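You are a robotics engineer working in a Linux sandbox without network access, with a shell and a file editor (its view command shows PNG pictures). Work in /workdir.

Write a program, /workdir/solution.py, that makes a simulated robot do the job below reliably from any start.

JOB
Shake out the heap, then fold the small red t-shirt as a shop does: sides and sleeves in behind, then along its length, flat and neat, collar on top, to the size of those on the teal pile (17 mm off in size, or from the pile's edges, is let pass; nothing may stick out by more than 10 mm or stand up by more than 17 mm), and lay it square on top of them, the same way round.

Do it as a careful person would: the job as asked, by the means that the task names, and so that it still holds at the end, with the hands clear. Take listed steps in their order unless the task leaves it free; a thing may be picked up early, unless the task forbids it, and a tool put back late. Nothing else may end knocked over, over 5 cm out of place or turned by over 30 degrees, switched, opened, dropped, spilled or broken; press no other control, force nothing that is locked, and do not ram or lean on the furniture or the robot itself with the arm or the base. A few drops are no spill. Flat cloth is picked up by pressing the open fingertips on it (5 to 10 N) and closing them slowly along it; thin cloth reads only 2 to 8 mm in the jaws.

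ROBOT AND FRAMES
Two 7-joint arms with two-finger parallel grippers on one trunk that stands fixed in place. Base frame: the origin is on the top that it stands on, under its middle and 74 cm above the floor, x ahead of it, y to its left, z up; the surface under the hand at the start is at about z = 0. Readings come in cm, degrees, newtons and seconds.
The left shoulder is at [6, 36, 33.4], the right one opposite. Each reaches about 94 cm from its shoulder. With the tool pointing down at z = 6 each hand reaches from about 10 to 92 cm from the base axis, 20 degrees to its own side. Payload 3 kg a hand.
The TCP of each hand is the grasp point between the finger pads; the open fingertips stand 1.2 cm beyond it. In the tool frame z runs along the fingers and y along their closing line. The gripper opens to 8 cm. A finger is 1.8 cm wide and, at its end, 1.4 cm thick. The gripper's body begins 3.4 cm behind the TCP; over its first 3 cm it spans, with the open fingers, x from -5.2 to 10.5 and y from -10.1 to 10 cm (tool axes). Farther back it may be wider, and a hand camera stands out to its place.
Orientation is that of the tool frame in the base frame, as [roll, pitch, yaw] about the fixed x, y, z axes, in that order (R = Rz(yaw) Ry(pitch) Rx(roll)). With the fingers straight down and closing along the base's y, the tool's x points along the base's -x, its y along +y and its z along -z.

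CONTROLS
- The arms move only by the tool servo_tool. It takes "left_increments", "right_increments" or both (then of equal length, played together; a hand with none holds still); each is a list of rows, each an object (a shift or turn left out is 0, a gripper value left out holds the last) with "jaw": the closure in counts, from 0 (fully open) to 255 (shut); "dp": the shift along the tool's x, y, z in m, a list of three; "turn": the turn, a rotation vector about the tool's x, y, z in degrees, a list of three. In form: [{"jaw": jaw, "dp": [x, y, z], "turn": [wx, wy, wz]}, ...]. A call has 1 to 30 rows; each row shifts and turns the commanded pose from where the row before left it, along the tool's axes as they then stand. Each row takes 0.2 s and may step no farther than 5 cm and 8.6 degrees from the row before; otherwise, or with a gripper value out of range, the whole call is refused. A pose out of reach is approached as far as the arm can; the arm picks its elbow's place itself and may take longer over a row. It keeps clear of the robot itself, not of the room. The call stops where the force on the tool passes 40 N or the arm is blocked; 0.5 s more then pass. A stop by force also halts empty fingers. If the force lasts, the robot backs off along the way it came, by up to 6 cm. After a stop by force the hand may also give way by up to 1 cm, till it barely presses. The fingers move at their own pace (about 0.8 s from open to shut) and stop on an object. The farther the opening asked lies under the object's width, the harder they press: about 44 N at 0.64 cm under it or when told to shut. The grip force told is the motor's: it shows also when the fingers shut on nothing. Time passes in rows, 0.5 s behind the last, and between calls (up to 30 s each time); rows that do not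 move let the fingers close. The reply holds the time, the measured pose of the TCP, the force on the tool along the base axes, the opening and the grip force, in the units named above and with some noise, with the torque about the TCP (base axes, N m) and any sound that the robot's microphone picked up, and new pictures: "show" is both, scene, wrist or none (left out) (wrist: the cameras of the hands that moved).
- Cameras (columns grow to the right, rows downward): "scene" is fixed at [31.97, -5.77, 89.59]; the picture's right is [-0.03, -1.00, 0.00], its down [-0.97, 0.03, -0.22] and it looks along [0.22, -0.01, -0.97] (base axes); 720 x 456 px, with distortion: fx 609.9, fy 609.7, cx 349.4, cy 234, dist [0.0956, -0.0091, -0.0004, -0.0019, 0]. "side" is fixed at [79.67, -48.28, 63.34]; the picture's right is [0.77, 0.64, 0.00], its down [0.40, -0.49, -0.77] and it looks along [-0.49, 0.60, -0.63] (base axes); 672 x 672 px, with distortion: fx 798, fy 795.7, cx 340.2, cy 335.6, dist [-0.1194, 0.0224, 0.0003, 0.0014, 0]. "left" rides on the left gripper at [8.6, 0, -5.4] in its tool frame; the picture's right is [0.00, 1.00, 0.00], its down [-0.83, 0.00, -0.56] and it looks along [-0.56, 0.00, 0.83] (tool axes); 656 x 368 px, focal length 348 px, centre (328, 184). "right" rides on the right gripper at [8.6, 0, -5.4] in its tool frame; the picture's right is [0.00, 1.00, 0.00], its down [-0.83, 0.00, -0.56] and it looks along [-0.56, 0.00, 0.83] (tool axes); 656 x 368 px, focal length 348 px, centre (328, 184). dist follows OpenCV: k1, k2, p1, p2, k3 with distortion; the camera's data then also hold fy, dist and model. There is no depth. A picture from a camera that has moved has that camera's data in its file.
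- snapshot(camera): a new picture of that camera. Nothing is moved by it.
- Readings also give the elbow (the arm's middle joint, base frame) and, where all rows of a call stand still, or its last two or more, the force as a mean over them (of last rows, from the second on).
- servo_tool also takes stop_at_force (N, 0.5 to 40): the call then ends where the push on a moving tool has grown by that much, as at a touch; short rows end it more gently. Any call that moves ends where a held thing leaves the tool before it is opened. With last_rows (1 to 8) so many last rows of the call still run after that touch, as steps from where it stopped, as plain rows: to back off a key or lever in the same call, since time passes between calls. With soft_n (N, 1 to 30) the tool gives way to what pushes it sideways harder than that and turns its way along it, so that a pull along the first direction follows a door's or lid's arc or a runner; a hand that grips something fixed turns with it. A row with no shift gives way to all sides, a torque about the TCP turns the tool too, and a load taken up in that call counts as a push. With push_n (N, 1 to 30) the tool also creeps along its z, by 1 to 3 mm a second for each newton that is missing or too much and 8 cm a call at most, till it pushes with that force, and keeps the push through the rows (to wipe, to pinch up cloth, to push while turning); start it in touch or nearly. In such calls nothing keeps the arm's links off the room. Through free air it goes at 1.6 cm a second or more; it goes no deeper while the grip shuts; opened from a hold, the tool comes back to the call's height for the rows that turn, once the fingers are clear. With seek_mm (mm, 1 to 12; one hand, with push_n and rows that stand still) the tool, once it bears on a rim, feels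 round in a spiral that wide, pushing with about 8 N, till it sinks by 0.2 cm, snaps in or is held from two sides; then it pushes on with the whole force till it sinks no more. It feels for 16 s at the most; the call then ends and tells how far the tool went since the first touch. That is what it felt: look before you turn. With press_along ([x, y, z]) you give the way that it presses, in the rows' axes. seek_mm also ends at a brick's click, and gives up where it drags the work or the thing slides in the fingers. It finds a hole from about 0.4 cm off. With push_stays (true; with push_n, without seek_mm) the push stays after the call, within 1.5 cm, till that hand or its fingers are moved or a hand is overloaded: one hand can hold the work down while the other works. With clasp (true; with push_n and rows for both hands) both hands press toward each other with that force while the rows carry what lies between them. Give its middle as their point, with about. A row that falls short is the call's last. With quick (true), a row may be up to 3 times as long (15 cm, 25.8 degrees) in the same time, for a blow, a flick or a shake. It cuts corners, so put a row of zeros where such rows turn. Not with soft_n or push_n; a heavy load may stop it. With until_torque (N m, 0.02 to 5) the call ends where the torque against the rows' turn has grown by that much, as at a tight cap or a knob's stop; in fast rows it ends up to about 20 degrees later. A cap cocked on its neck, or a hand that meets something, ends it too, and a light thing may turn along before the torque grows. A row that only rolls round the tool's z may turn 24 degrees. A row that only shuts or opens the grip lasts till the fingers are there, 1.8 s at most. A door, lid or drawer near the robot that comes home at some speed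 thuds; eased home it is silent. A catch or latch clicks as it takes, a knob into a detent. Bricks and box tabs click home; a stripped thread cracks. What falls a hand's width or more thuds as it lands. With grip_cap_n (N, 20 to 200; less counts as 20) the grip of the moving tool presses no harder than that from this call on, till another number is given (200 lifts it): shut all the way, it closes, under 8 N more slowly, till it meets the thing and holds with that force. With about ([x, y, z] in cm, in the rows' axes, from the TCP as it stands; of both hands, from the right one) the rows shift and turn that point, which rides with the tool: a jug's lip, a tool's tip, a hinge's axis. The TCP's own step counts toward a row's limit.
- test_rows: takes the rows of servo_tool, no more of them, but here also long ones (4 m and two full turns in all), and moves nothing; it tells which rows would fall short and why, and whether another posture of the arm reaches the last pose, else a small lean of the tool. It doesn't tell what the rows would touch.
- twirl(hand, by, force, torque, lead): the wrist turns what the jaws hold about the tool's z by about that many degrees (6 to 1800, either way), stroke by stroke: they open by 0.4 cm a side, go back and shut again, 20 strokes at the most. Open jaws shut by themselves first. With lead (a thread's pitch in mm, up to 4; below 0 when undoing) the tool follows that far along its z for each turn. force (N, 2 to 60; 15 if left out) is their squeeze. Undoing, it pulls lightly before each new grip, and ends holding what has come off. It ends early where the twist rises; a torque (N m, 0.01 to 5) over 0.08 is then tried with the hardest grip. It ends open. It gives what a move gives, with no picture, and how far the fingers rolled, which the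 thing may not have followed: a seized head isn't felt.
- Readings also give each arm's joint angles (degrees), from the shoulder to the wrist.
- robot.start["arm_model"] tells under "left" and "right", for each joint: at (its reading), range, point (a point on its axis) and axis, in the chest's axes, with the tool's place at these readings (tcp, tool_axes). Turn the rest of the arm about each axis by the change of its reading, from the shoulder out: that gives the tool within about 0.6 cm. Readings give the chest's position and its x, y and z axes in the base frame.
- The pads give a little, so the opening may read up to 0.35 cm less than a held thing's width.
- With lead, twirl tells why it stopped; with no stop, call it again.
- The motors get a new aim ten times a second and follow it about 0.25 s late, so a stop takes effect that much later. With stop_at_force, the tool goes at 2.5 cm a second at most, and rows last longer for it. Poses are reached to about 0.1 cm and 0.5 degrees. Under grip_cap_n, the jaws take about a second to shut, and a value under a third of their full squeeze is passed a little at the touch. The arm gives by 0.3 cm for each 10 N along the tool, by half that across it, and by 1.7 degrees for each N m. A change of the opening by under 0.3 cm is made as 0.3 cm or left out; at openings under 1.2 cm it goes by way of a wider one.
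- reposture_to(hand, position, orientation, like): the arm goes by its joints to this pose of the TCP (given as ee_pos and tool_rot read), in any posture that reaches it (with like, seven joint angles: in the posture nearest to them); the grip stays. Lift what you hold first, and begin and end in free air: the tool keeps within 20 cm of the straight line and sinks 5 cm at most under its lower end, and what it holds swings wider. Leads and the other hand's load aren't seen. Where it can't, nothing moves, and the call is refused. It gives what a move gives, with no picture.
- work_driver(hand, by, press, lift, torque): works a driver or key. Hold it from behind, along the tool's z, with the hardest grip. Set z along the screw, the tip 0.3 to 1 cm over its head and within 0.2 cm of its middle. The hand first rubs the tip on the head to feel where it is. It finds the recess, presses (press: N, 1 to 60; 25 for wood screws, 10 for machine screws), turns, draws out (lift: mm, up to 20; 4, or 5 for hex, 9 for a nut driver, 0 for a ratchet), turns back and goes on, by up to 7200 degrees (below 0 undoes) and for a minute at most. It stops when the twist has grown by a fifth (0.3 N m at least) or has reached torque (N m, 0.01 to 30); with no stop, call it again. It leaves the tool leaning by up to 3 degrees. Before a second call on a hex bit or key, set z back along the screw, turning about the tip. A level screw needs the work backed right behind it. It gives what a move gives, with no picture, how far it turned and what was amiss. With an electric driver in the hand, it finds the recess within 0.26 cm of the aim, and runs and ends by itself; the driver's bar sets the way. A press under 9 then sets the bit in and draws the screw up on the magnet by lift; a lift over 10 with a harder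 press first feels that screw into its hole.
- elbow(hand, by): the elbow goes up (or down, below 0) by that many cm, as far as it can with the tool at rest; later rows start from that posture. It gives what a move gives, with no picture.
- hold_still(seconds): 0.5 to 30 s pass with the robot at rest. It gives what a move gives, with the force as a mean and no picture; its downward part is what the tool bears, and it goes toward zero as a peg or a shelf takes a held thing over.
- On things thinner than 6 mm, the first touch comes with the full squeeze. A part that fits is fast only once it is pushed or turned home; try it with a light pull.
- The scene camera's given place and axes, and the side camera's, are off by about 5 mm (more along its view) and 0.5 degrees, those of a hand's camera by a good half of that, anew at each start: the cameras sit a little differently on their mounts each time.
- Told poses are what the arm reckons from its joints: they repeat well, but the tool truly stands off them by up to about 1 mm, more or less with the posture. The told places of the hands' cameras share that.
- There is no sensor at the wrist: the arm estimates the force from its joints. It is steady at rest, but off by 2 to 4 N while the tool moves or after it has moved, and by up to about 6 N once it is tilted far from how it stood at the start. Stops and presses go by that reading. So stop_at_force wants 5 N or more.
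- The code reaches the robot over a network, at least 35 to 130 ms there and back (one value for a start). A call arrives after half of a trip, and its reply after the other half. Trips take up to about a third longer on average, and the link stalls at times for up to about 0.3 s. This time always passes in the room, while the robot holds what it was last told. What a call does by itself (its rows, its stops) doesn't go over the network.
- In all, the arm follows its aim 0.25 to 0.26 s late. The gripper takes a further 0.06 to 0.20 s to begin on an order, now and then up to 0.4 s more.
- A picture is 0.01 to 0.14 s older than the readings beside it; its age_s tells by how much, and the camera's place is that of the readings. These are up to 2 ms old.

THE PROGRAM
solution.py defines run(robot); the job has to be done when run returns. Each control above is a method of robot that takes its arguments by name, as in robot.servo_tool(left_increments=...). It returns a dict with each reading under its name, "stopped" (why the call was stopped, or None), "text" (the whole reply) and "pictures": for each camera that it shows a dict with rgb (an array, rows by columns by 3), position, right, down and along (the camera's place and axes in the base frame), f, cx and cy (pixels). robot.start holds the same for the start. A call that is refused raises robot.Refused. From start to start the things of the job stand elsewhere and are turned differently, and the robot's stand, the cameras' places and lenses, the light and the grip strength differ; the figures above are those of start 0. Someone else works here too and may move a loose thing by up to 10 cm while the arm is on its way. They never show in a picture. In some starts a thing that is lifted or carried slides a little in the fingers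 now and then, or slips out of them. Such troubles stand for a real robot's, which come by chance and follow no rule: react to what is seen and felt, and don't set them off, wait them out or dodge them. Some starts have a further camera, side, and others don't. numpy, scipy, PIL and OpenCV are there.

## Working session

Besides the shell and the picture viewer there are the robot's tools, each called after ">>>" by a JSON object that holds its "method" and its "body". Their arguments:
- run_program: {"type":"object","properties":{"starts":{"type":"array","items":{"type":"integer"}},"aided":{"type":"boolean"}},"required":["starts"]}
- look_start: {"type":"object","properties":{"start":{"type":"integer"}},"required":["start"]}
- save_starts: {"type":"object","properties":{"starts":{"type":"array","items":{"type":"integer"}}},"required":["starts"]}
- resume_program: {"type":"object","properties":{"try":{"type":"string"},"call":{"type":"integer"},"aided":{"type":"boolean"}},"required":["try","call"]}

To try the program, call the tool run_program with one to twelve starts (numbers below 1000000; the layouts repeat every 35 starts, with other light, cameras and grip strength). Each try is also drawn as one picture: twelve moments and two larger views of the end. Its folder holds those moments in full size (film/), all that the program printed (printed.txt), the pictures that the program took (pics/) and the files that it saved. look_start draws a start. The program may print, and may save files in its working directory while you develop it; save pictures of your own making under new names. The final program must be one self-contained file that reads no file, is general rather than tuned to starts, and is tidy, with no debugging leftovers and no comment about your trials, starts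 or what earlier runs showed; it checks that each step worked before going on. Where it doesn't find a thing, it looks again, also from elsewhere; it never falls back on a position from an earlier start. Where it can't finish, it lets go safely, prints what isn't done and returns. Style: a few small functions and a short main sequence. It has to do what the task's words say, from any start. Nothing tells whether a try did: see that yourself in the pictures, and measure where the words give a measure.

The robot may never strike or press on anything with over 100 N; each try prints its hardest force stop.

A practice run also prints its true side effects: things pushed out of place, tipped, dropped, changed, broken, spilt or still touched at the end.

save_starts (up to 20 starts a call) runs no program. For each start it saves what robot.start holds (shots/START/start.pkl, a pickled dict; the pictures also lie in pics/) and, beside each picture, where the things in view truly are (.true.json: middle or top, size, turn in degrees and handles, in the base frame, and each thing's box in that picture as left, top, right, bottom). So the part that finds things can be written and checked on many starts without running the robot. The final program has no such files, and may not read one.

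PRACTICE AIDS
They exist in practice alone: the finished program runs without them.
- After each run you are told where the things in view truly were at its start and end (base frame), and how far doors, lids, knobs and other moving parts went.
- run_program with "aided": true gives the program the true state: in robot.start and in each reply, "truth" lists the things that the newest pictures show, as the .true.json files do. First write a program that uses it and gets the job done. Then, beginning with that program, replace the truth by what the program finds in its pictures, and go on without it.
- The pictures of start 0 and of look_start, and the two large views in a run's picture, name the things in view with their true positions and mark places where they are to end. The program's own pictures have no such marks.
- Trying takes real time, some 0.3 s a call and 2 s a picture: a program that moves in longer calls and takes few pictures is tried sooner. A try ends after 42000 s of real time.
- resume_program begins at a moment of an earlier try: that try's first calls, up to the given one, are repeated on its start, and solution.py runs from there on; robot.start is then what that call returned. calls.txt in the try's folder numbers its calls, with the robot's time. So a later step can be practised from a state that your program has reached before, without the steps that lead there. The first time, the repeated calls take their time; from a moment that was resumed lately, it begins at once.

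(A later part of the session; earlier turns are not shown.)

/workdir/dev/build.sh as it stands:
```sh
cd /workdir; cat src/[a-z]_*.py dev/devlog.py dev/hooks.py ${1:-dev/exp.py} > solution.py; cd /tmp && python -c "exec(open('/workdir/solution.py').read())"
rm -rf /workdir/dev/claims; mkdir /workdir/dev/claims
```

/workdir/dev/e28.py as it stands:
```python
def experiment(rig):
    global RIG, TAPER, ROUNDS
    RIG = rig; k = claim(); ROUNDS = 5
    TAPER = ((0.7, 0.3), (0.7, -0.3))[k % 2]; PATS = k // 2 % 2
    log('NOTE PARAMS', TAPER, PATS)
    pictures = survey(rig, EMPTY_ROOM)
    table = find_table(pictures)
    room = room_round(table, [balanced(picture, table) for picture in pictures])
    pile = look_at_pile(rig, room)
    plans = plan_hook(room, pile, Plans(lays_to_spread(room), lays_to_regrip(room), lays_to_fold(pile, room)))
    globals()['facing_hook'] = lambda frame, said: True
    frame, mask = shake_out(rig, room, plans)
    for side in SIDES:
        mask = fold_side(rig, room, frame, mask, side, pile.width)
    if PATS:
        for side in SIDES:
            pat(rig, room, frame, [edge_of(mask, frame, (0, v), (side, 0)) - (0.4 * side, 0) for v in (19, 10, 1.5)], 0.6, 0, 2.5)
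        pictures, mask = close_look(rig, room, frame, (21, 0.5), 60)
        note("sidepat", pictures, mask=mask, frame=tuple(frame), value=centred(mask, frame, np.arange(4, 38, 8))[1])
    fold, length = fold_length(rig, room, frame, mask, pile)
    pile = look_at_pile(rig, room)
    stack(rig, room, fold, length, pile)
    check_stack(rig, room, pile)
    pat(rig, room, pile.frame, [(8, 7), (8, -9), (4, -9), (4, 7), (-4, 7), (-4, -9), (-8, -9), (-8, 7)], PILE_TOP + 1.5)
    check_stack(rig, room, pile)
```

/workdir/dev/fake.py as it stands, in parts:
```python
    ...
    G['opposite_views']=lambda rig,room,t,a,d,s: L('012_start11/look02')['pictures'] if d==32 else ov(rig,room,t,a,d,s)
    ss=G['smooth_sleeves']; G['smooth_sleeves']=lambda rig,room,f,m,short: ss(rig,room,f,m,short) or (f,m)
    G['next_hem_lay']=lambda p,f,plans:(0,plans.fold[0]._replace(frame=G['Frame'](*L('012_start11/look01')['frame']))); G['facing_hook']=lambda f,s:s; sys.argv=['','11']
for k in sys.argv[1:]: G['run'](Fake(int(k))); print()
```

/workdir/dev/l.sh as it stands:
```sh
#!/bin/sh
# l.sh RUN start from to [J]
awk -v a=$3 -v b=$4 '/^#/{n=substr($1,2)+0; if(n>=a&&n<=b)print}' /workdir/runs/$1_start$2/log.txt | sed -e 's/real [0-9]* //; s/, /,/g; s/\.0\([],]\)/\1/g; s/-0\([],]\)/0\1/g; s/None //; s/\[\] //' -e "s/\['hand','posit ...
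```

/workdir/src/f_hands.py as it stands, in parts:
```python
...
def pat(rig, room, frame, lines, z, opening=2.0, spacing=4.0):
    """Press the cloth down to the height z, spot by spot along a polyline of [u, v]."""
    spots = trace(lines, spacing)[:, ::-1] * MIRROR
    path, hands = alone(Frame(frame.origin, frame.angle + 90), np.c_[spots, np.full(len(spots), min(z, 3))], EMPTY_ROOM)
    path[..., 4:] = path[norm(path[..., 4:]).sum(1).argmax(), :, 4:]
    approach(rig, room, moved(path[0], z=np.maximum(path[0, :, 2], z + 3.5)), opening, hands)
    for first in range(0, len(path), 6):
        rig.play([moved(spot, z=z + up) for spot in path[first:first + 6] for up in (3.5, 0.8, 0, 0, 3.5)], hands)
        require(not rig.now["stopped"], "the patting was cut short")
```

```bash
cd /workdir && python - <<'E'
s=open('dev/fake.py').read()
if 'smooth_sleeves' not in s:
    s=s.replace("    G['next_hem_lay']=","    ss=G['smooth_sleeves']; G['smooth_sleeves']=lambda rig,room,f,m,short: ss(rig,room,f,m,short) or (f,m)\n    G['next_hem_lay']=")
    open('dev/fake.py','w').write(s)
E
sh dev/build.sh dev/e28.py; python dev/fake.py all; grep NOTE /tmp/log.txt | cut -c1-120 | tail -11; sed -i 's/k = claim(); ROUNDS/k = claim() + 1; ROUNDS/' solution.py; python dev/fake.py all; grep -c . /tmp/log.txt; grep '^#' /tmp/log.txt | tail -14 | cut -c1-150; sh dev/build.sh dev/e28.py
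```

```text
NOTE neck 67 0.55 top 10.1
NOTE flat 77 [0.5 [20.45 20.15]] top 10.1
NOTE flat 87 [0.5 [20.45 20.15]] top 10.1
NOTE side 96 [8.55 8.55 8.55 8.3 8.75] top 10.1
NOTE side 105 [-9.85 -9.7 -9.15 -8.65 -8.25] top 10.1
NOTE length 114 [[18.35 18.4 18.3 18.25 18.05 17.85 18.1] 1.82 22.25] top 10.1
NOTE pinched 128 z [3.49 3.5] tilt [5 0] [[8.1 12.4 0.8] [7.4 9.9 0.1] [9.8 0.9 0.1] [-1.6 17.8 0.2] [1.7 7.5 0.2]]
NOTE over 132 z [30.45 30.45] tilt [32 0] [[-33.4 14.6 0.8] [-32.9 12 0.1] [-26.6 5.1 0.1] [-44.5 14.9 0.2] [-36.8 7.2 0
NOTE put 135 z [7.4 7.4] tilt [10 20] [[-33.4 -7.7 0.8] [-32.9 -10.3 0.1] [-26.6 -17.2 0.1] [-44.5 -7.4 0.2] [-36.8 -15 
NOTE pile 136 [-0.45 0.75 2.12 0.04] top 10.1
NOTE pile 144 [-0.45 0.75 2.12 0.04] top 10.1

159
#137 real 0 clk 148.0 l [45.1, -0.9, 2.5, -120.1, -2.5, -4.3] F[0.0, 0.0, 0.0] g0.3 r [39.2, -11.3, 2.5, 59.9, 0.0, -0.0] F[0.0, 0.0, 0.0] g0.3 None [
#138 real 0 clk 148.7 l [45.1, -0.9, 3.5, -120.1, -2.5, -4.3] F[0.0, 0.0, 0.0] g0.3 r [39.2, -11.3, 3.5, 59.9, 0.0, -0.0] F[0.0, 0.0, 0.0] g0.3 None [
#141 real 0 clk 152.2 l [55.1, -6.8, 28.2, -120.1, -5.0, -8.6] F[0.0, 0.0, 0.0] g0.3 r [49.1, -17.1, 28.2, 59.9, 0.0, -0.0] F[0.0, 0.0, 0.0] g0.3 None
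#142 real 0 clk 157.3 l [44.1, 34.6, 30.4, -92.5, -1.4, -32.0] F[0.0, 0.0, 0.0] g0.3 r [43.6, 22.8, 30.4, 87.5, -0.0, 0.0] F[0.0, 0.0, 0.0] g0.3 None 
#145 real 0 clk 162.2 l [66.4, 33.6, 7.4, -92.5, -0.4, -10.0] F[0.0, 0.0, 0.0] g0.3 r [65.9, 21.8, 7.4, 87.5, 14.7, 13.5] F[0.0, 0.0, 0.0] g0.3 None [
#148 real 0 clk 164.5 l [67.9, 33.6, 15.4, -92.5, -0.4, -10.0] F[0.0, 0.0, 0.0] g3.011764705882353 r [67.4, 21.8, 15.4, 87.5, 14.7, 13.5] F[0.0, 0.0, 
#149 real 0 clk 164.5 l [67.9, 33.6, 15.4, -92.5, -0.4, -10.0] F[0.0, 0.0, 0.0] g3.011764705882353 r [47.4, -43.3, 32.0, 45.0, 0.0, -0.0] F[0.0, 0.0, 
#150 real 0 clk 164.5 l [50.7, 20.4, 24.2, -92.5, 0.0, -0.0] F[0.0, 0.0, 0.0] g3.011764705882353 r [47.4, -43.3, 32.0, 45.0, 0.0, -0.0] F[0.0, 0.0, 0.
#151 real 0 clk 164.5 l [50.7, 20.4, 24.2, -92.5, 0.0, -0.0] F[0.0, 0.0, 0.0] g3.011764705882353 r [38.2, -63.0, 32.0, 45.0, 0.0, -0.0] F[0.0, 0.0, 0.
#152 real 0 clk 165.8 l [50.7, 20.4, 9.2, -92.5, 0.0, -0.0] F[0.0, 0.0, 0.0] g2.007843137254902 r [38.2, -63.0, 32.0, 45.0, 0.0, -0.0] F[0.0, 0.0, 0.0
#153 real 0 clk 172.3 l [66.8, 23.7, 9.2, -92.5, 0.0, -0.0] F[0.0, 0.0, 0.0] g2.007843137254902 r [38.2, -63.0, 32.0, 45.0, 0.0, -0.0] F[0.0, 0.0, 0.0
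#154 real 0 clk 178.8 l [51.2, 32.4, 9.2, -92.5, 0.0, -0.0] F[0.0, 0.0, 0.0] g2.007843137254902 r [38.2, -63.0, 32.0, 45.0, 0.0, -0.0] F[0.0, 0.0, 0.0
#155 real 0 clk 185.3 l [63.3, 35.9, 9.2, -92.5, 0.0, -0.0] F[0.0, 0.0, 0.0] g2.007843137254902 r [38.2, -63.0, 32.0, 45.0, 0.0, -0.0] F[0.0, 0.0, 0.0
#156 real 0 clk 188.8 l [51.4, 36.4, 9.2, -92.5, 0.0, -0.0] F[0.0, 0.0, 0.0] g2.007843137254902 r [38.2, -63.0, 32.0, 45.0, 0.0, -0.0] F[0.0, 0.0, 0.0
```

```bash
cd /workdir && sed -i 's/np.c_\[spots, np.full(len(spots), min(z, 3))\], EMPTY_ROOM)/np.pad(spots, ((0, 0), (0, 1))), room._replace(pile_top=0))/' src/f_hands.py && sh dev/build.sh dev/e28.py && python dev/fake.py all && sh dev/build.sh dev/e28.py; tail -4 /tmp/log.txt | cut -c1-100
```

```text
(no output)
```

>>> {"method": "run_program", "body": {"starts": [70,72,74,75,78,82,84,86,94,100,101,87], "aided": true}}

```text
start 70: the program ran to its end; ended at 415 s after 181 calls; force stops 0; side effects: none; picture: runs/028_start70/film.png
truly, at the start (base frame, cm): small red t-shirt middle [55.9, -9.7, 3.1], its own corners (two of the hem, then the upper outer ends) [[59.1, -8.6, 0.8], [56.6, -7.9, 0.1], [50.1, -1.1, 0.1], [58.6, -19.7, 0.2]], the middle of its top edge [51.5, -11.4, 0.2], 21% lying open; folded teal t-shirt middle [54.7, 26.7, 3.6], turned 68.0 degrees; folded teal t-shirt middle [53.8, 26.4, 1.5], turned 65.0 degrees; t-shirt tray middle [54.1, 26.5, 0.5], turned 66.0 degrees
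truly, at the end (base frame, cm): small red t-shirt middle [54.7, 25.8, 5.9], its own corners (two of the hem, then the upper outer ends) [[46.3, 23.4, 4.8], [49.1, 29.7, 4.8], [48.4, 24.4, 6.1], [51.8, 29.7, 5.7]], the middle of its top edge [42.7, 30.6, 3.1], 31% lying open; folded teal t-shirt middle [54.7, 26.7, 3.6], turned 68.0 degrees; folded teal t-shirt middle [53.8, 26.4, 1.5], turned 65.0 degrees; t-shirt tray middle [54.1, 26.5, 0.5], turned 66.0 degrees

start 72: the program ran to its end; ended at 408 s after 191 calls; force stops 1, the hardest at 50 N; side effects: child tee is still touched; picture: runs/028_start72/film.png
truly, at the start (base frame, cm): small red t-shirt middle [53.0, -3.0, 3.1], its own corners (two of the hem, then the upper outer ends) [[56.1, -1.6, 0.8], [53.5, -1.1, 0.1], [46.7, 5.3, 0.1], [56.3, -12.8, 0.2]], the middle of its top edge [48.7, -5.0, 0.2], 22% lying open; folded teal t-shirt middle [54.5, 29.7, 3.6], turned 87.0 degrees; folded teal t-shirt middle [53.3, 29.3, 1.5], turned 84.0 degrees; t-shirt tray middle [53.9, 29.3, 0.5], turned 86.0 degrees
truly, at the end (base frame, cm): small red t-shirt middle [22.3, -14.4, 7.5], its own corners (two of the hem, then the upper outer ends) [[28.2, -12.1, 6.0], [18.7, -9.2, 33.5], [19.1, -7.9, 0.3], [28.3, -29.7, 2.5]], the middle of its top edge [35.3, -11.4, 1.2], 31% lying open
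TROUBLE 191 a move was cut short: stopped in row 9 (right hand): the held thing left the tool; the commanded pose is now the measured one

start 74: the program ran to its end; ended at 13 s after 13 calls; force stops 0; side effects: pressed on crusher ram with the arm or base; picture: runs/028_start74/film.png
truly, at the start (base frame, cm): small red t-shirt middle [49.7, 8.2, 3.1], its own corners (two of the hem, then the upper outer ends) [[50.2, 11.5, 0.8], [48.4, 9.5, 0.1], [39.4, 7.0, 0.1], [59.8, 5.9, 0.2]], the middle of its top edge [49.2, 3.5, 0.2], 21% lying open; folded teal t-shirt middle [25.8, 16.4, 3.6], turned 167.0 degrees; folded teal t-shirt middle [26.2, 15.1, 1.5], turned 165.0 degrees; t-shirt tray middle [26.1, 15.8, 0.5], turned 166.0 degrees
truly, at the end (base frame, cm): small red t-shirt middle [49.7, 8.2, 3.1], its own corners (two of the hem, then the upper outer ends) [[50.2, 11.5, 0.8], [48.4, 9.5, 0.1], [39.4, 7.0, 0.1], [59.8, 5.9, 0.2]], the middle of its top edge [49.2, 3.5, 0.2], 21% lying open; folded teal t-shirt middle [25.8, 16.4, 3.6], turned 167.0 degrees; folded teal t-shirt middle [26.2, 15.1, 1.5], turned 165.0 degrees; t-shirt tray middle [26.1, 15.8, 0.5], turned 166.0 degrees
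TROUBLE 13 a move was cut short: stopped (left hand): the arm was blocked (upper arm on something outside); the commanded pose is now the measured one

start 75: the program ran to its end; ended at 438 s after 183 calls; force stops 1, the hardest at 54 N; side effects: none; picture: runs/028_start75/film.png
truly, at the start (base frame, cm): small red t-shirt middle [55.0, -20.3, 3.1], its own corners (two of the hem, then the upper outer ends) [[58.1, -18.9, 0.8], [55.5, -18.5, 0.1], [48.5, -12.3, 0.1], [58.6, -30.1, 0.2]], the middle of its top edge [50.8, -22.4, 0.2], 21% lying open; folded teal t-shirt middle [60.7, 16.0, 3.6], turned 78.0 degrees; folded teal t-shirt middle [59.6, 15.8, 1.5], turned 76.0 degrees; t-shirt tray middle [60.1, 15.7, 0.5], turned 77.0 degrees
truly, at the end (base frame, cm): small red t-shirt middle [61.5, 15.9, 5.7], its own corners (two of the hem, then the upper outer ends) [[53.1, 10.2, 5.1], [56.0, 22.8, 4.9], [58.7, 15.1, 6.1], [58.4, 19.6, 5.8]], the middle of its top edge [48.3, 17.1, 4.0], 32% lying open; folded teal t-shirt middle [60.7, 16.0, 3.6], turned 78.0 degrees; folded teal t-shirt middle [59.6, 15.8, 1.5], turned 76.0 degrees; t-shirt tray middle [60.1, 15.7, 0.5], turned 77.0 degrees

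start 78: the program ran to its end; ended at 364 s after 156 calls; force stops 0; side effects: none; picture: runs/028_start78/film.png
truly, at the start (base frame, cm): small red t-shirt middle [46.0, -3.9, 3.1], its own corners (two of the hem, then the upper outer ends) [[49.3, -3.6, 0.8], [47.0, -2.3, 0.1], [42.3, 5.8, 0.1], [46.2, -14.3, 0.2]], the middle of its top edge [41.3, -4.6, 0.2], 21% lying open; folded teal t-shirt middle [53.3, 27.8, 3.6], turned 88.0 degrees; folded teal t-shirt middle [52.0, 26.9, 1.5], turned 85.0 degrees; t-shirt tray middle [52.8, 27.4, 0.5], turned 87.0 degrees
truly, at the end (base frame, cm): small red t-shirt middle [53.4, 27.4, 5.6], its own corners (two of the hem, then the upper outer ends) [[48.2, 19.8, 5.6], [47.5, 32.5, 5.4], [47.3, 26.1, 5.7], [48.8, 29.1, 5.2]], the middle of its top edge [40.7, 28.0, 2.5], 34% lying open; folded teal t-shirt middle [53.3, 27.8, 3.6], turned 88.0 degrees; folded teal t-shirt middle [52.0, 26.9, 1.5], turned 85.0 degrees; t-shirt tray middle [52.8, 27.4, 0.5], turned 87.0 degrees

start 82: the program ran to its end; ended at 315 s after 146 calls; force stops 1, the hardest at 54 N; side effects: none; picture: runs/028_start82/film.png
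truly, at the start (base frame, cm): small red t-shirt middle [56.6, 4.5, 3.1], its own corners (two of the hem, then the upper outer ends) [[59.8, 5.3, 0.8], [57.3, 6.3, 0.1], [51.6, 13.7, 0.1], [58.2, -5.7, 0.2]], the middle of its top edge [52.0, 3.3, 0.2], 21% lying open; folded teal t-shirt middle [50.5, 39.4, 3.6], turned 108.0 degrees; folded teal t-shirt middle [49.5, 38.1, 1.5], turned 105.0 degrees; t-shirt tray middle [50.1, 38.8, 0.5], turned 106.0 degrees
truly, at the end (base frame, cm): small red t-shirt middle [38.8, -8.3, 0.7], its own corners (two of the hem, then the upper outer ends) [[28.8, -28.5, 0.9], [22.1, -21.8, 1.1], [48.5, -2.0, 1.2], [42.7, 1.6, 2.2]], the middle of its top edge [51.7, 7.3, 0.7], 58% lying open; folded teal t-shirt middle [50.5, 39.4, 3.6], turned 108.0 degrees; folded teal t-shirt middle [49.5, 38.1, 1.5], turned 105.0 degrees; t-shirt tray middle [50.1, 38.8, 0.5], turned 106.0 degrees
TROUBLE 146 the arms find no way to the next place

start 84: the program ran to its end; ended at 143 s after 67 calls; force stops 0; side effects: child tee is still touched; picture: runs/028_start84/film.png
truly, at the start (base frame, cm): small red t-shirt middle [50.7, -10.9, 3.1], its own corners (two of the hem, then the upper outer ends) [[54.0, -11.9, 0.8], [52.3, -9.8, 0.1], [51.3, -0.5, 0.1], [46.8, -20.5, 0.2]], the middle of its top edge [46.2, -9.6, 0.2], 21% lying open; folded teal t-shirt middle [58.3, 24.2, 3.6], turned 67.0 degrees; folded teal t-shirt middle [57.4, 24.7, 1.5], turned 64.0 degrees; t-shirt tray middle [57.6, 24.0, 0.5], turned 66.0 degrees
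truly, at the end (base frame, cm): small red t-shirt middle [54.2, -21.8, 24.5], its own corners (two of the hem, then the upper outer ends) [[47.8, -36.6, 46.4], [58.8, -7.0, 46.2], [63.6, -5.3, 11.9], [47.2, -38.1, 10.3]], the middle of its top edge [57.7, -23.0, 4.3], 15% lying open
TROUBLE 67 a move was cut short: out of reach

start 86: the program ran to its end; ended at 373 s after 160 calls; force stops 0; side effects: child tee is still touched; pressed on wall west s with the arm or base; picture: runs/028_start86/film.png
truly, at the start (base frame, cm): small red t-shirt middle [61.8, -2.3, 3.1], its own corners (two of the hem, then the upper outer ends) [[62.7, 0.9, 0.8], [60.7, -0.8, 0.1], [51.4, -2.3, 0.1], [71.6, -5.8, 0.2]], the middle of its top edge [60.8, -6.9, 0.2], 21% lying open; folded teal t-shirt middle [31.4, 15.9, 3.6], turned 131.0 degrees; folded teal t-shirt middle [30.5, 15.4, 1.5], turned 128.0 degrees
truly, at the end (base frame, cm): small red t-shirt middle [27.8, 2.8, 19.9], its own corners (two of the hem, then the upper outer ends) [[35.8, -3.6, 13.9], [25.5, 10.0, 11.6], [26.0, 3.2, 11.8], [27.8, 2.7, 13.8]], the middle of its top edge [27.1, -0.4, 6.6], 12% lying open; folded teal t-shirt middle [31.4, 15.9, 3.6], turned 131.0 degrees; folded teal t-shirt middle [30.5, 15.4, 1.5], turned 128.0 degrees; t-shirt tray middle [31.3, 15.2, 0.5], turned 130.0 degrees
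TROUBLE 160 a move was cut short: stopped in row 24 (left hand): the arm was blocked (upper arm on something outside); the commanded pose is now the measured one

start 94: the program ran to its end; ended at 438 s after 183 calls; force stops 1, the hardest at 50 N; side effects: none; picture: runs/028_start94/film.png
truly, at the start (base frame, cm): small red t-shirt middle [59.2, -15.9, 3.1], its own corners (two of the hem, then the upper outer ends) [[62.5, -16.0, 0.8], [60.4, -14.4, 0.1], [56.8, -5.7, 0.1], [58.1, -26.2, 0.2]], the middle of its top edge [54.4, -15.9, 0.2], 22% lying open; folded teal t-shirt middle [60.7, 20.6, 3.6], turned 97.0 degrees; folded teal t-shirt middle [59.6, 19.8, 1.5], turned 95.0 degrees; t-shirt tray middle [60.3, 20.1, 0.5], turned 96.0 degrees
truly, at the end (base frame, cm): small red t-shirt middle [61.5, 20.5, 5.7], its own corners (two of the hem, then the upper outer ends) [[55.8, 12.9, 5.3], [56.3, 22.9, 4.9], [56.0, 18.4, 6.0], [55.7, 22.8, 4.8]], the middle of its top edge [48.3, 19.4, 3.6], 33% lying open; folded teal t-shirt middle [60.7, 20.6, 3.6], turned 97.0 degrees; folded teal t-shirt middle [59.6, 19.8, 1.5], turned 95.0 degrees; t-shirt tray middle [60.3, 20.1, 0.5], turned 96.0 degrees

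start 100: the program ran to its end; ended at 242 s after 119 calls; force stops 1, the hardest at 57 N; side effects: child tee is still touched; picture: runs/028_start100/film.png
truly, at the start (base frame, cm): small red t-shirt middle [51.5, -25.8, 3.1], its own corners (two of the hem, then the upper outer ends) [[54.9, -25.4, 0.8], [52.6, -24.2, 0.1], [47.8, -16.1, 0.1], [52.0, -36.2, 0.2]], the middle of its top edge [46.9, -26.5, 0.2], 21% lying open; folded teal t-shirt middle [57.3, 13.9, 3.6], turned 95.0 degrees; folded teal t-shirt middle [56.1, 12.9, 1.5], turned 93.0 degrees; t-shirt tray middle [56.8, 13.4, 0.5], turned 94.0 degrees
truly, at the end (base frame, cm): small red t-shirt middle [38.0, -15.7, 25.4], its own corners (two of the hem, then the upper outer ends) [[29.5, -29.1, 48.1], [44.3, -2.8, 47.6], [45.3, 3.8, 13.2], [28.0, -29.8, 11.1]], the middle of its top edge [37.0, -14.4, 5.3], 12% lying open
TROUBLE 119 a move was cut short: out of reach

start 101: the program ran to its end; ended at 464 s after 218 calls; force stops 0; side effects: none; picture: runs/028_start101/film.png
truly, at the start (base frame, cm): small red t-shirt middle [53.8, -4.4, 3.1], its own corners (two of the hem, then the upper outer ends) [[57.1, -3.8, 0.8], [54.7, -2.7, 0.1], [49.4, 5.0, 0.1], [54.9, -14.7, 0.2]], the middle of its top edge [49.2, -5.4, 0.2], 22% lying open; folded teal t-shirt middle [50.7, 43.3, 3.6], turned 75.0 degrees; folded teal t-shirt middle [49.7, 43.4, 1.5], turned 72.0 degrees; t-shirt tray middle [50.1, 43.0, 0.5], turned 73.0 degrees
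truly, at the end (base frame, cm): small red t-shirt middle [37.9, -3.5, 1.1], its own corners (two of the hem, then the upper outer ends) [[59.6, 10.3, 0.8], [30.9, 21.9, 0.6], [19.6, -6.8, 0.1], [46.9, -21.5, 0.5]], the middle of its top edge [34.0, -8.4, 0.2], 72% lying open; folded teal t-shirt middle [49.7, 43.4, 1.5], turned 72.0 degrees; folded teal t-shirt middle [50.7, 43.3, 3.6], turned 75.0 degrees; t-shirt tray middle [50.1, 43.0, 0.5], turned 73.0 degrees
TROUBLE 218 the shirt does not come to lie flat

start 87: the program ran to its end; ended at 363 s after 155 calls; force stops 0; side effects: none; picture: runs/028_start87/film.png
truly, at the start (base frame, cm): small red t-shirt middle [55.4, -19.3, 3.1], its own corners (two of the hem, then the upper outer ends) [[58.8, -19.2, 0.8], [56.5, -17.8, 0.1], [52.3, -9.4, 0.1], [55.1, -29.7, 0.2]], the middle of its top edge [50.7, -19.7, 0.2], 21% lying open; folded teal t-shirt middle [60.3, 29.3, 3.6], turned 65.0 degrees; folded teal t-shirt middle [59.4, 29.4, 1.5], turned 63.0 degrees; t-shirt tray middle [59.7, 29.1, 0.5], turned 64.0 degrees
truly, at the end (base frame, cm): small red t-shirt middle [60.5, 29.2, 5.6], its own corners (two of the hem, then the upper outer ends) [[51.6, 24.5, 5.4], [56.1, 33.5, 5.4], [54.4, 29.3, 6.0], [57.1, 34.4, 5.8]], the middle of its top edge [48.9, 34.4, 2.5], 33% lying open; folded teal t-shirt middle [60.3, 29.3, 3.6], turned 65.0 degrees; folded teal t-shirt middle [59.4, 29.4, 1.5], turned 63.0 degrees; t-shirt tray middle [59.7, 29.1, 0.5], turned 64.0 degrees
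```

```bash
cd /workdir; for s in 70 75 78 94 87 86 82; do echo == $s; grep -E 'NOTE (PARAMS|side|length|pinched|over|put|pile)' runs/028_start$s/log.txt | cut -c6-170; done; python dev/v.py 028 70 75 78 94 87 tags=pile S=10 u='(-15,15)' v='(-16,16)' z=5.7 n=5 nomark=1
```

```text
== 70
PARAMS (0.7, 0.3) 0
side 114 [9.2 9.6 9.75 9.7 9.9] top 2.4
side 128 [-8.7 -8.55 -9.05 -9.2 -9.4] top 3.4
length 143 [[18.6 18.85 18.8 18.85 19.1 19.05 19.05] -0.43 21.97] top 4.5
pinched 156 z [1.67 2.41] tilt [5 0] [[-2.2 16 1.1] [2.2 17 0.9] [-3.5 9.2 0.9] [3.9 9.6 1.7] [-0.6 19.2 0.2]]
over 160 z [30.13 30.23] tilt [32 0] [[-4.9 1.6 12.6] [1.4 3.7 13] [-3.8 -1.6 17.5] [2.4 1.9 16.1] [-0.6 -0.6 7.9]]
put 163 z [7.34 7.47] tilt [32 0] [[-5.9 -14.3 5] [0.9 -14.1 4.8] [-4 -12.7 6.7] [2 -11.9 6.3] [-0.6 -20.8 3.7]]
pile 169 [0.21 0.28 0.8 2.08] top 8.6
pile 181 [-0.16 -0.19 0.95 2.03] top 7.9
== 75
PARAMS (0.7, 0.3) 1
side 100 [9.3 9.65 9.85 10.1 9.95] top 2.7
side 114 [-9.15 -9.4 -9.35 -9.25 -9.3] top 3.2
sidepat 131 [18.55 19.45 19.6 19.35 19.25] top 3.1
length 145 [[19.7 19.55 19.35 19.25 19.15 19.15 18.95] 0.01 21.9] top 3.8
pinched 158 z [1.96 1.74] tilt [10 0] [[-3.9 16.3 1.1] [3.2 16.1 0.6] [-1.1 7.1 0.7] [3.9 8.7 1.5] [-1.1 18.9 0.2]]
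over 162 z [30 30.12] tilt [10 0] [[-6.3 1.8 12.6] [4.9 0.9 12.7] [-1.3 0.2 19.3] [3.1 0.6 17.6] [-1.6 -1.4 8]]
put 165 z [7.39 7.44] tilt [19 0] [[-7.2 -14.4 5.6] [5.2 -13.4 5.5] [-1.5 -9.7 6.4] [2.8 -10.9 6.1] [-1.4 -20.3 4.2]]
pile 171 [-1.06 -0.6 1.7 1.98] top 8.7
pile 183 [-1.13 -0.74 1.23 2.29] top 7.7
== 78
PARAMS (0.7, -0.3) 0
side 91 [9.45 9.8 9.95 10.1 10] top 2.7
side 105 [-9.3 -9.4 -9.5 -9.6 -10.15] top 2.8
length 119 [[19.3 19.55 19.7 19.95 19.95 20.1 19.9] -0.64 22.12] top 4.3
pinched 131 z [2.12 2.25] tilt [0 0] [[-4.6 16 2.4] [3.8 16.6 0.6] [-2.7 9.4 0.9] [2.6 11 1.6] [-0.2 19.7 0.2]]
over 135 z [30.35 30.2] tilt [32 0] [[-7.5 2.2 13.3] [4.1 1.4 12.7] [-1.9 -0.3 15] [1.5 1.8 15.2] [-0.2 -1.9 7.1]]
put 138 z [7.42 7.47] tilt [10 10] [[-8.1 -12.5 6] [4.4 -13.8 5.6] [-2 -14.1 6] [1.2 -12.8 5.2] [-0.1 -21 3]]
pile 144 [-1.13 -0.11 1.33 1] top 8.3
pile 156 [-1.29 -0.28 1.49 1.1] top 7.9
== 94
PARAMS (0.7, 0.3) 1
side 100 [8.95 9.15 9.55 9.65 9.6] top 3.5
side 114 [-8.5 -8.9 -9.2 -9.05 -9.25] top 3.5
sidepat 131 [17.65 18.15 18.35 18.25 18.35] top 3.5
length 145 [[18.6 18.45 18.65 18.7 18.8 18.85 18.45] -0.86 22.67] top 3.8
pinched 158 z [1.97 2.35] tilt [10 0] [[-1.4 16.5 0.5] [3.6 16.4 0.7] [-2.9 10.6 0.7] [5.3 10.4 1.8] [-0.5 19.6 0.2]]
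over 162 z [30.74 30.79] tilt [20 0] [[-5.6 1.8 12.7] [3.8 0.8 13.4] [-1.3 -0.6 15.9] [3.7 0.1 15.6] [0.7 -1.9 7.9]]
put 165 z [7.47 7.37] tilt [20 20] [[-7.2 -14.3 5.6] [2.6 -12.7 5] [-1.9 -13.3 6.4] [2.5 -13.4 5.3] [0.1 -21.2 4.1]]
pile 171 [-1.22 -0.62 1.32 1.75] top 8.2
pile 183 [-1.31 -1.03 1.44 1.72] top 7.6
== 87
PARAMS (0.7, -0.3) 0
side 90 [9.55 10.1 10.2 10.25 10.45] top 2.3
side 104 [-9.45 -9.3 -9 -9 -9.2] top 2.6
length 118 [[19.3 19 19.2 19.35 19.45 19.55 19.45] -0.3 22.2] top 3.8
pinched 130 z [1.76 2.64] tilt [5 0] [[-3.6 16.8 1.3] [3.4 16 1.6] [-3.2 10.7 1.1] [3.3 10.2 1.6] [-0.8 19.5 0.2]]
over 134 z [30.54 30.26] tilt [20 10] [[-6.3 3.3 12.8] [2.4 2 14.2] [-2.5 -0.2 15.3] [2.9 0.9 16.3] [0.6 -0.4 7.2]]
put 137 z [7.32 7.33] tilt [10 20] [[-7.9 -14.2 5.3] [2.1 -13.5 5.9] [-2.5 -13.6 6.4] [3.2 -13 6.6] [-0.1 -20.8 2.8]]
pile 143 [-1.21 0.06 1.66 0.97] top 8.2
pile 155 [-1.26 -0.16 1.68 0.89] top 7.3
== 86
PARAMS (0.7, -0.3) 1
side 99 [9.35 9.55 9.35 9.35 9.15] top 3.0
side 113 [-9.45 -9.7 -9.5 -9.5 -9.9] top 3.2
sidepat 130 [19.5 19.65 18.85 19.05 19.05] top 3.1
length 145 [[19.05 19 19.25 19.05 19.05 18.65 18.8] -0.72 22.86] top 4.5
pinched 158 z [2.12 2.53] tilt [20 0] [[-4.8 16.5 2.4] [4.2 15.7 2.1] [-3.5 10.7 1.2] [4 10 1.5] [0 19.6 0.2]]
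== 82
PARAMS (0.7, -0.3) 1
side 105 [9.15 9.5 9.6 9.65 9.75] top 2.3
side 119 [-10.2 -10.1 -10.05 -9.85 -10.1] top 2.4
sidepat 134 [19.8 19.9 19.8 19.5 19.85] top 2.4
```

View /workdir/viz/a.jpg

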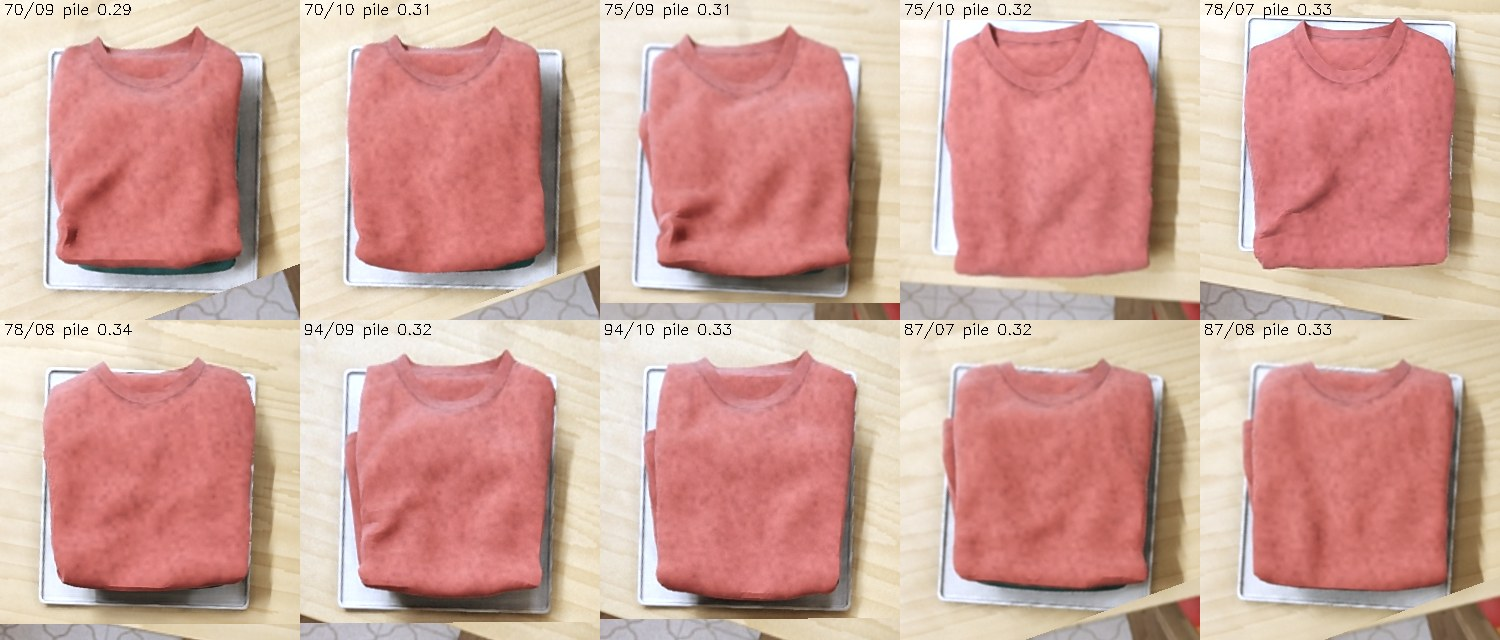

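```bash
cd /workdir && for s in 70 87 78; do sh dev/l.sh 028 $s 0 400 | grep push_n | sed -E 's/ clk [0-9.]*//; s/ g[0-9.]+//g; s/\[.push.*//' ; done; echo; for s in 72 75 82 94 100; do sh dev/l.sh 028 $s 0 400 | grep -B1 'force on' | cut -c1-200; done; for s in 74 86 84 100; do echo == $s; sh dev/l.sh 028 $s 0 400 J | tail -3 | sed 's/ F\[[^]]*\]//g' | cut -c1-290; done; grep REFU runs/028_start82/log.txt | cut -c1-200; grep -c REFU runs/028*/log.txt | tr '\n' ' '
```

```text
#33 l [50.4,-0.9,0.9,-43,3.9,-3.4] F[-0.9,0.3,2.7] r [65.7,-15.3,0.4,136.8,-0.2,-0.1] F[0.2,0.2,4.3] 
#58 l [46.9,-1.2,0.3,-66.9,-0.1,-0.3] F[-2.4,1,7.5] r [57.5,-26.1,0.2,113.3,-0.3,0.1] F[-0.6,0.7,6.5] 
#104 l [59.5,4.7,0.3,-209.5,-4.2,2.1] F[-0.8,1.3,6.5] r [29.7,12.4,0.3,-29.5,-0.1,0] F[-0.6,0.3,6.8] 
#118 l [14.9,-13.3,0.4,-29.8,-8.3,5] F[1,-1,5.4] r [36.6,-35.7,0.3,150.5,-4.3,2.8] F[-0.5,0.9,5.3] 
#132 l [24.3,7,0.5,-119.5,0,-0.1] F[-1.8,0.1,5.9] r [18.1,-5.6,0.5,60,0,-0.2] F[1,0.3,5.7] 
#152 l [43,-5,0.9,-120.1,-2.5,-4.5] F[-0.5,0.9,5] r [37.2,-15.2,1.5,60.2,0,0] F[-0.2,1.4,3] 
#33 l [52.6,-9,1.2,-60.5,0.2,0.1] F[0,-0.5,2.4] r [63.2,-27.7,1.2,119.3,0,0.1] F[0.3,-2.2,1.4] 
#58 l [47.6,0.2,0.3,-74.9,-0.1,-0.1] F[-0.1,1.5,5.9] r [54.7,-26.4,0.3,104.8,0.2,0.1] F[-1.8,-2.4,4.8] 
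#80 l [58.4,4,0.3,-209.2,0.1,-0.3] F[-1,-0.2,6.8] r [27.9,12.8,0.3,-29,-0.1,0] F[-0.4,-2.9,5.7] 
#94 l [13.3,-13.9,0.4,-28.9,-8.3,4.7] F[0.2,-1.1,6.1] r [36.2,-35.7,0.4,150.8,-4.4,2.4] F[0.2,-3.2,4.3] 
#108 l [23.5,6,0.5,-117.9,0.4,-0.2] F[-1.1,-0.9,4.5] r [16.4,-6.2,0.5,61.6,-2.3,-4.4] F[-0.1,-1.6,4.8] 
#126 l [41.3,-4.5,0.9,-119.8,-2.4,-4.5] F[-0.4,0.8,4.4] r [35.3,-14.7,1.7,60,-0.2,0] F[-0.4,-2.9,1.7] 
#33 l [42.5,6.5,1,-58.8,-0.1,0.1] F[0.9,-0.3,0.2] r [53.6,-11.6,0.3,121.4,-0.2,-0.2] F[-1,-1.5,7] 
#59 l [22.1,8.6,0.3,-20.1,-0.1,-0.3] F[-2.3,-0.2,4.3] r [47.4,-0.4,0.3,160.3,-0.1,-0.2] F[-1.8,1.4,6.7] 
#81 l [26.1,16.3,0.4,-29,-8.7,4.8] F[2.8,2,6] r [55.4,7.8,0.3,151,-4.2,2.2] F[-0.8,0.2,7.2] 
#95 l [11.5,-10.2,0.5,-29.4,-17.2,9.8] F[2.3,-1.4,5.5] r [34.3,-31.9,0.4,150.9,-8.4,5] F[0.7,-0.3,0.7] 
#109 l [21.4,9.5,0.4,-119.7,0,-0.4] F[0.2,1.6,5.5] r [14.5,-2.4,0.4,60.2,0.3,0.2] F[-1,0,5.4] 
#127 l [38.8,-1.2,1.2,-121,0.1,0.1] F[0.2,0,1.8] r [32.8,-11.3,1.3,59,-0.1,-0.1] F[-0.7,1.1,2.2] 

#63 clk 141.4 l [57.4,-4.3,47,-109.8,-0.2,-0.2] F[2.1,0.7,-1.3] g0.24 r [48.8,-28.1,47,70.3,0.2,0.2] F[-2,3.2,-0.9] g0.3 22 servo
#64 clk 143.1 l [57.9,-3,46.9,-109.7,-0.2,-0.2] F[-1.3,0.4,0.9] g0.24 r [48.2,-29.7,47,69.7,-5.3,6.1] F[0.5,2.7,0] g0.3 stopped in row 5 (left hand): the force on the tool changed  ['stop_at_force'] 5
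--
#89 clk 189.2 l [20.1,9.2,0.3,-110.5,0.2,0.2] F[-1.2,0.3,9.7] g3.13 r [11.2,-14.5,0.6,69.2,-9,-24.1] F[-2.4,0.9,9.9] g3.24 ['push_n'] 7 servo
#90 clk 191.8 l [21.6,8.6,0.3,-110.4,0.2,0] F[0.2,-1.6,5.4] g0.3 r [12.7,-15.1,0.6,69.3,-9.1,-23.9] F[-0.8,2,17.2] g0.16 stopped in row 9 (right hand): the force on the tool passed  9 servo
--
#94 clk 203.6 l [29.9,-1.7,47.1,-30.1,-0.1,0.3] F[0.7,-0.6,-1.8] g0.3 r [52.1,-14.5,47,150.4,-0.2,0.3] F[-1.3,0.3,-0.7] g0.16 3 servo
#95 clk 205.5 l [28.5,-0.9,47,-29.7,-0.1,-0.3] F[3.5,-4.3,-0.8] g0.3 r [53.6,-15.3,47,150,-0.1,0] F[-3.3,2.4,-0.2] g0.16 stopped in row 5 (right hand): the force on the tool changed ['stop_at_force'] 
#104 clk 245.2 l [16.6,-10.8,0.3,-41.2,-3.4,3.2] F[2.1,1.8,6.5] g3.44 r [33.2,-37.3,0.5,138.8,-10.1,9.1] F[-0.9,0.9,1.3] g3.37 ['push_n'] 7 servo
#105 clk 247.1 l [17.6,-9.7,0.4,-41.1,-3.6,3.4] F[-1.2,1.8,-1.5] g0.25 r [34.2,-36.1,0.4,138.8,-10.2,9] F[-1.8,-2.2,14.1] g0.27 stopped in row 7 (right hand): the force on the tool passed  9 servo
#37 clk 82.0 l [48.4,2.9,47,-69.8,0.2,0.1] F[-0.6,1.8,0.1] g0.23 r [55.6,-16.9,47,109.9,0.1,-0.2] F[2,0.2,0.1] g0.19 5 servo
#38 clk 87.5 l [44.5,13.7,47,-70.2,-0.2,0] F[2.1,-0.9,0.7] g0.23 r [59.6,-27.7,47,110,-0.1,0] F[-0.7,0.7,-1.5] g0.19 stopped in row 25 (right hand): the force on the tool change ['stop_at_force'] 25 s
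--
#109 clk 233.6 l [62.5,-16,0.4,-129.4,-0.2,-0.2] F[-1.8,1.8,6.7] g3.38 r [36.3,-33.8,0.5,50.8,-6.3,-7.4] F[1.2,-0.8,0] g3.38 ['push_n'] 7 servo
#110 clk 236.4 l [61.2,-15,0.4,-129.4,-0.3,-0.3] F[-0.8,1.2,1.9] g0.38 r [35,-32.7,0.5,50.8,-6.3,-7.6] F[-1,0.5,0.9] g0.34 stopped in row 9 (right hand): the force on the tool passed  9 servo
#37 clk 81.3 l [29.1,-12.4,47,-50.1,6.4,-7.5] F[0.9,0.3,-1] g0.38 r [43.1,-29.1,47,129.9,-15.5,-12.6] F[0.4,-1.3,0.2] g0.22 7 servo
#38 clk 87.0 l [22.2,-4.2,47,-49.9,1,-1.1] F[2.9,-1.6,-1] g0.38 r [50,-37.4,47,130.1,-1.5,-1.1] F[-2,2.3,0] g0.22 stopped in row 25 (right hand): the force on the tool change ['stop_at_force'] 26 serv
--
#104 clk 239.2 l [16,-12.5,0.3,-39.8,-3.4,3.4] F[-0.1,1.7,5.7] g3.36 r [33.8,-38.2,0.4,139.8,-10.2,9.3] F[-0.3,1.2,0.7] g3.36 ['push_n'] 7 servo
#105 clk 240.7 l [16.6,-11.9,0.4,-39.7,-3.4,2.7] F[0,-0.4,0.8] g0.65 r [34.4,-37.6,0.4,140,-10.3,9] F[-0.8,-0.4,9.9] g0.36 stopped in row 5 (right hand): the force on the tool passed  9 servo
#37 clk 78.6 l [46.2,-20.1,46.9,-79.8,1.9,-10.1] F[-0.1,0.5,-0.8] g0.43 r [50,-41.6,47.1,99.9,-0.1,0] F[0.1,0.7,0.3] g0.28 6 servo
#38 clk 84.2 l [44.3,-9.5,47.1,-80.1,0.2,-0.9] F[-0.5,-5.1,-0.5] g0.43 r [51.8,-52.4,47,100,-0.1,0] F[-0.7,4.8,-0.3] g0.28 stopped in row 25 (left hand): the force on the tool changed ['stop_at_force'
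--
#115 clk 233.7 l [31.8,6.7,0.3,-129.9,-0.2,-0.2] F[-1.1,0.5,8.2] g3.2 r [14.6,-13.9,0.6,50,-16.4,-20.2] F[0.7,0.3,15.2] g3.21 ['push_n'] 7 servo
#116 clk 235.5 l [32.8,5.9,0.3,-129.8,0.1,-0.1] F[-1.7,0.7,1.3] g0.3 r [15.7,-14.7,0.6,50.2,-16.4,-20] F[-0.6,1.9,10.2] g0.29 stopped in row 7 (right hand): the force on the tool passed  9 servo
== 74
#9 clk 7.7 l [42,20,47,-0.1,-45.1,0] g8.0 r [42,-20,47,-0.1,-23.2,0.1] g8.0 repos J [18,0,-2,97,14,126,20] [46,-16,-23,110,4,105,25] E [14,34,65] [7,-39,66]
#10 clk 9.4 l [42,20,47,0,-45.1,-0.1] g8.0 r [42,-20,47,-0.1,-45,-0.1] g8.0 repos J [18,0,-2,97,14,126,20] [21,0,-6,97,14,126,20] E [14,34,65] [14,-34,65]
#13 clk 12.9 l [19.5,13.4,40.7,13,-1.2,10.5] g8.0 r [41.9,-19.8,47.1,-0.1,-45,-0.2] g8.0 stopped (left hand): the arm was blocked (upper arm on somet repos J [57,-48,4,146,-2,92,72] [22,0,-5,97,14,126,20] E [-4,51,61] [14,-34,65]
== 86
#156 clk 363.0 l [50.5,-12.8,2.1,-82.5,2.9,-19.9] g0.72 r [52,-24.5,2.5,97.7,-0.2,0.2] g0.43 1 servo J [36,42,13,111,20,11,-58] [12,24,2,141,-2,16,-82] E [27,19,51] [26,-32,59]
#159 clk 367.1 l [62.3,-11.3,28.9,-82.5,2.4,-19.7] g0.71 r [63.7,-23,28.9,97.6,0.1,-0.1] g0.43 16 servo J [30,28,9,90,13,50,-52] [9,9,4,112,-1,59,-84] E [24,24,58] [19,-33,63]
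#160 clk 372.7 l [23.4,8.5,28.7,-50.9,14.6,2.5] g0.7 r [30.7,-1.9,30.8,126.9,0,0.2] g0.42 stopped in row 24 (left hand): the arm was blocked (upper ar 26 servo J [41,-46,25,164,5,54,6] [31,-23,22,143,10,59,-81] E [-10,45,61] [0,-36,66]
== 84
#65 clk 140.3 l [52.7,-4.4,47,-120.2,-0.1,0] g0.26 r [37.9,-29.9,47,59.6,-31.1,6.8] g0.26 ['stop_at_force'] 3 servo J [161,-36,-94,80,-36,96,-58] [1,-20,2,116,10,115,-55] E [27,34,58] [3,-36,66]
#66 clk 141.3 l [53.4,-4.9,47.4,-120.2,-0.1,0] g0.26 r [42.3,-32.3,49,59.7,-31.6,7] g0.26 ['quick'] 8 servo J [164,-41,-92,76,-42,99,-56] [0,-12,0,105,8,118,-57] E [28,34,57] [7,-36,66]
#67 clk 142.5 l [58.7,-7.6,45.2,-120,15.2,-3.6] g0.26 r [47.4,-35.2,45.5,60.2,-17.3,3.9] g0.26 26 servo J [164,-43,-93,82,-55,84,-54] [-1,-14,0,112,4,100,-61] E [29,34,56] [6,-36,66]
== 100
#117 clk 236.3 l [32.8,5.9,1.2,-129.8,0.1,-0.1] g0.3 r [15.7,-14.7,1.5,50.2,-16.4,-20] g0.29 1 servo J [50,20,-1,153,2,7,-83] [30,13,28,165,-4,29,13] E [18,22,60] [16,-26,63]
#118 clk 239.5 l [40.7,-0.6,40,-129.8,0,0] g0.3 r [23.4,-21.4,40.1,50.2,24,-38.2] g0.29 13 servo J [47,-10,0,118,0,72,-83] [23,-64,38,155,-12,91,-10] E [8,34,66] [-19,-42,53]
#119 clk 242.1 l [44,-4.1,47,-117.5,-3.8,-8.3] g0.3 r [31.2,-27.9,46.9,62.1,4.3,-54.7] g0.29 28 servo J [45,-4,-1,102,9,79,-75] [10,-43,31,139,-29,104,-35] E [10,32,66] [-11,-35,61]
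REFUSED 136 reposture_to left [ 16.4 -18.8  17.2] it found no way there; nothing moved
REFUSED 137 reposture_to left [ 16.4 -18.8  17.2] it found no way there; nothing moved
REFUSED 139 reposture_to left [ 16.4 -18.8  17.2] it found no way there; nothing moved
REFUSED 142 reposture_to right [ 34.3 -33.1  17. ] it found no way there; nothing moved
REFUSED 146 reposture_to left [ 16.4 -18.8  17.2] it found no way there; nothing moved
runs/028_start100/log.txt:0 runs/028_start101/log.txt:0 runs/028_start70/log.txt:0 runs/028_start72/log.txt:0 runs/028_start74/log.txt:0 runs/028_start75/log.txt:0 runs/028_start78/log.txt:0 runs/028_start82/log.txt:5 runs/028_start84/log.txt:0 runs/028_start86/log.txt:0 runs/028_start87/log.txt:0 runs/028_start94/log.txt:0 
```

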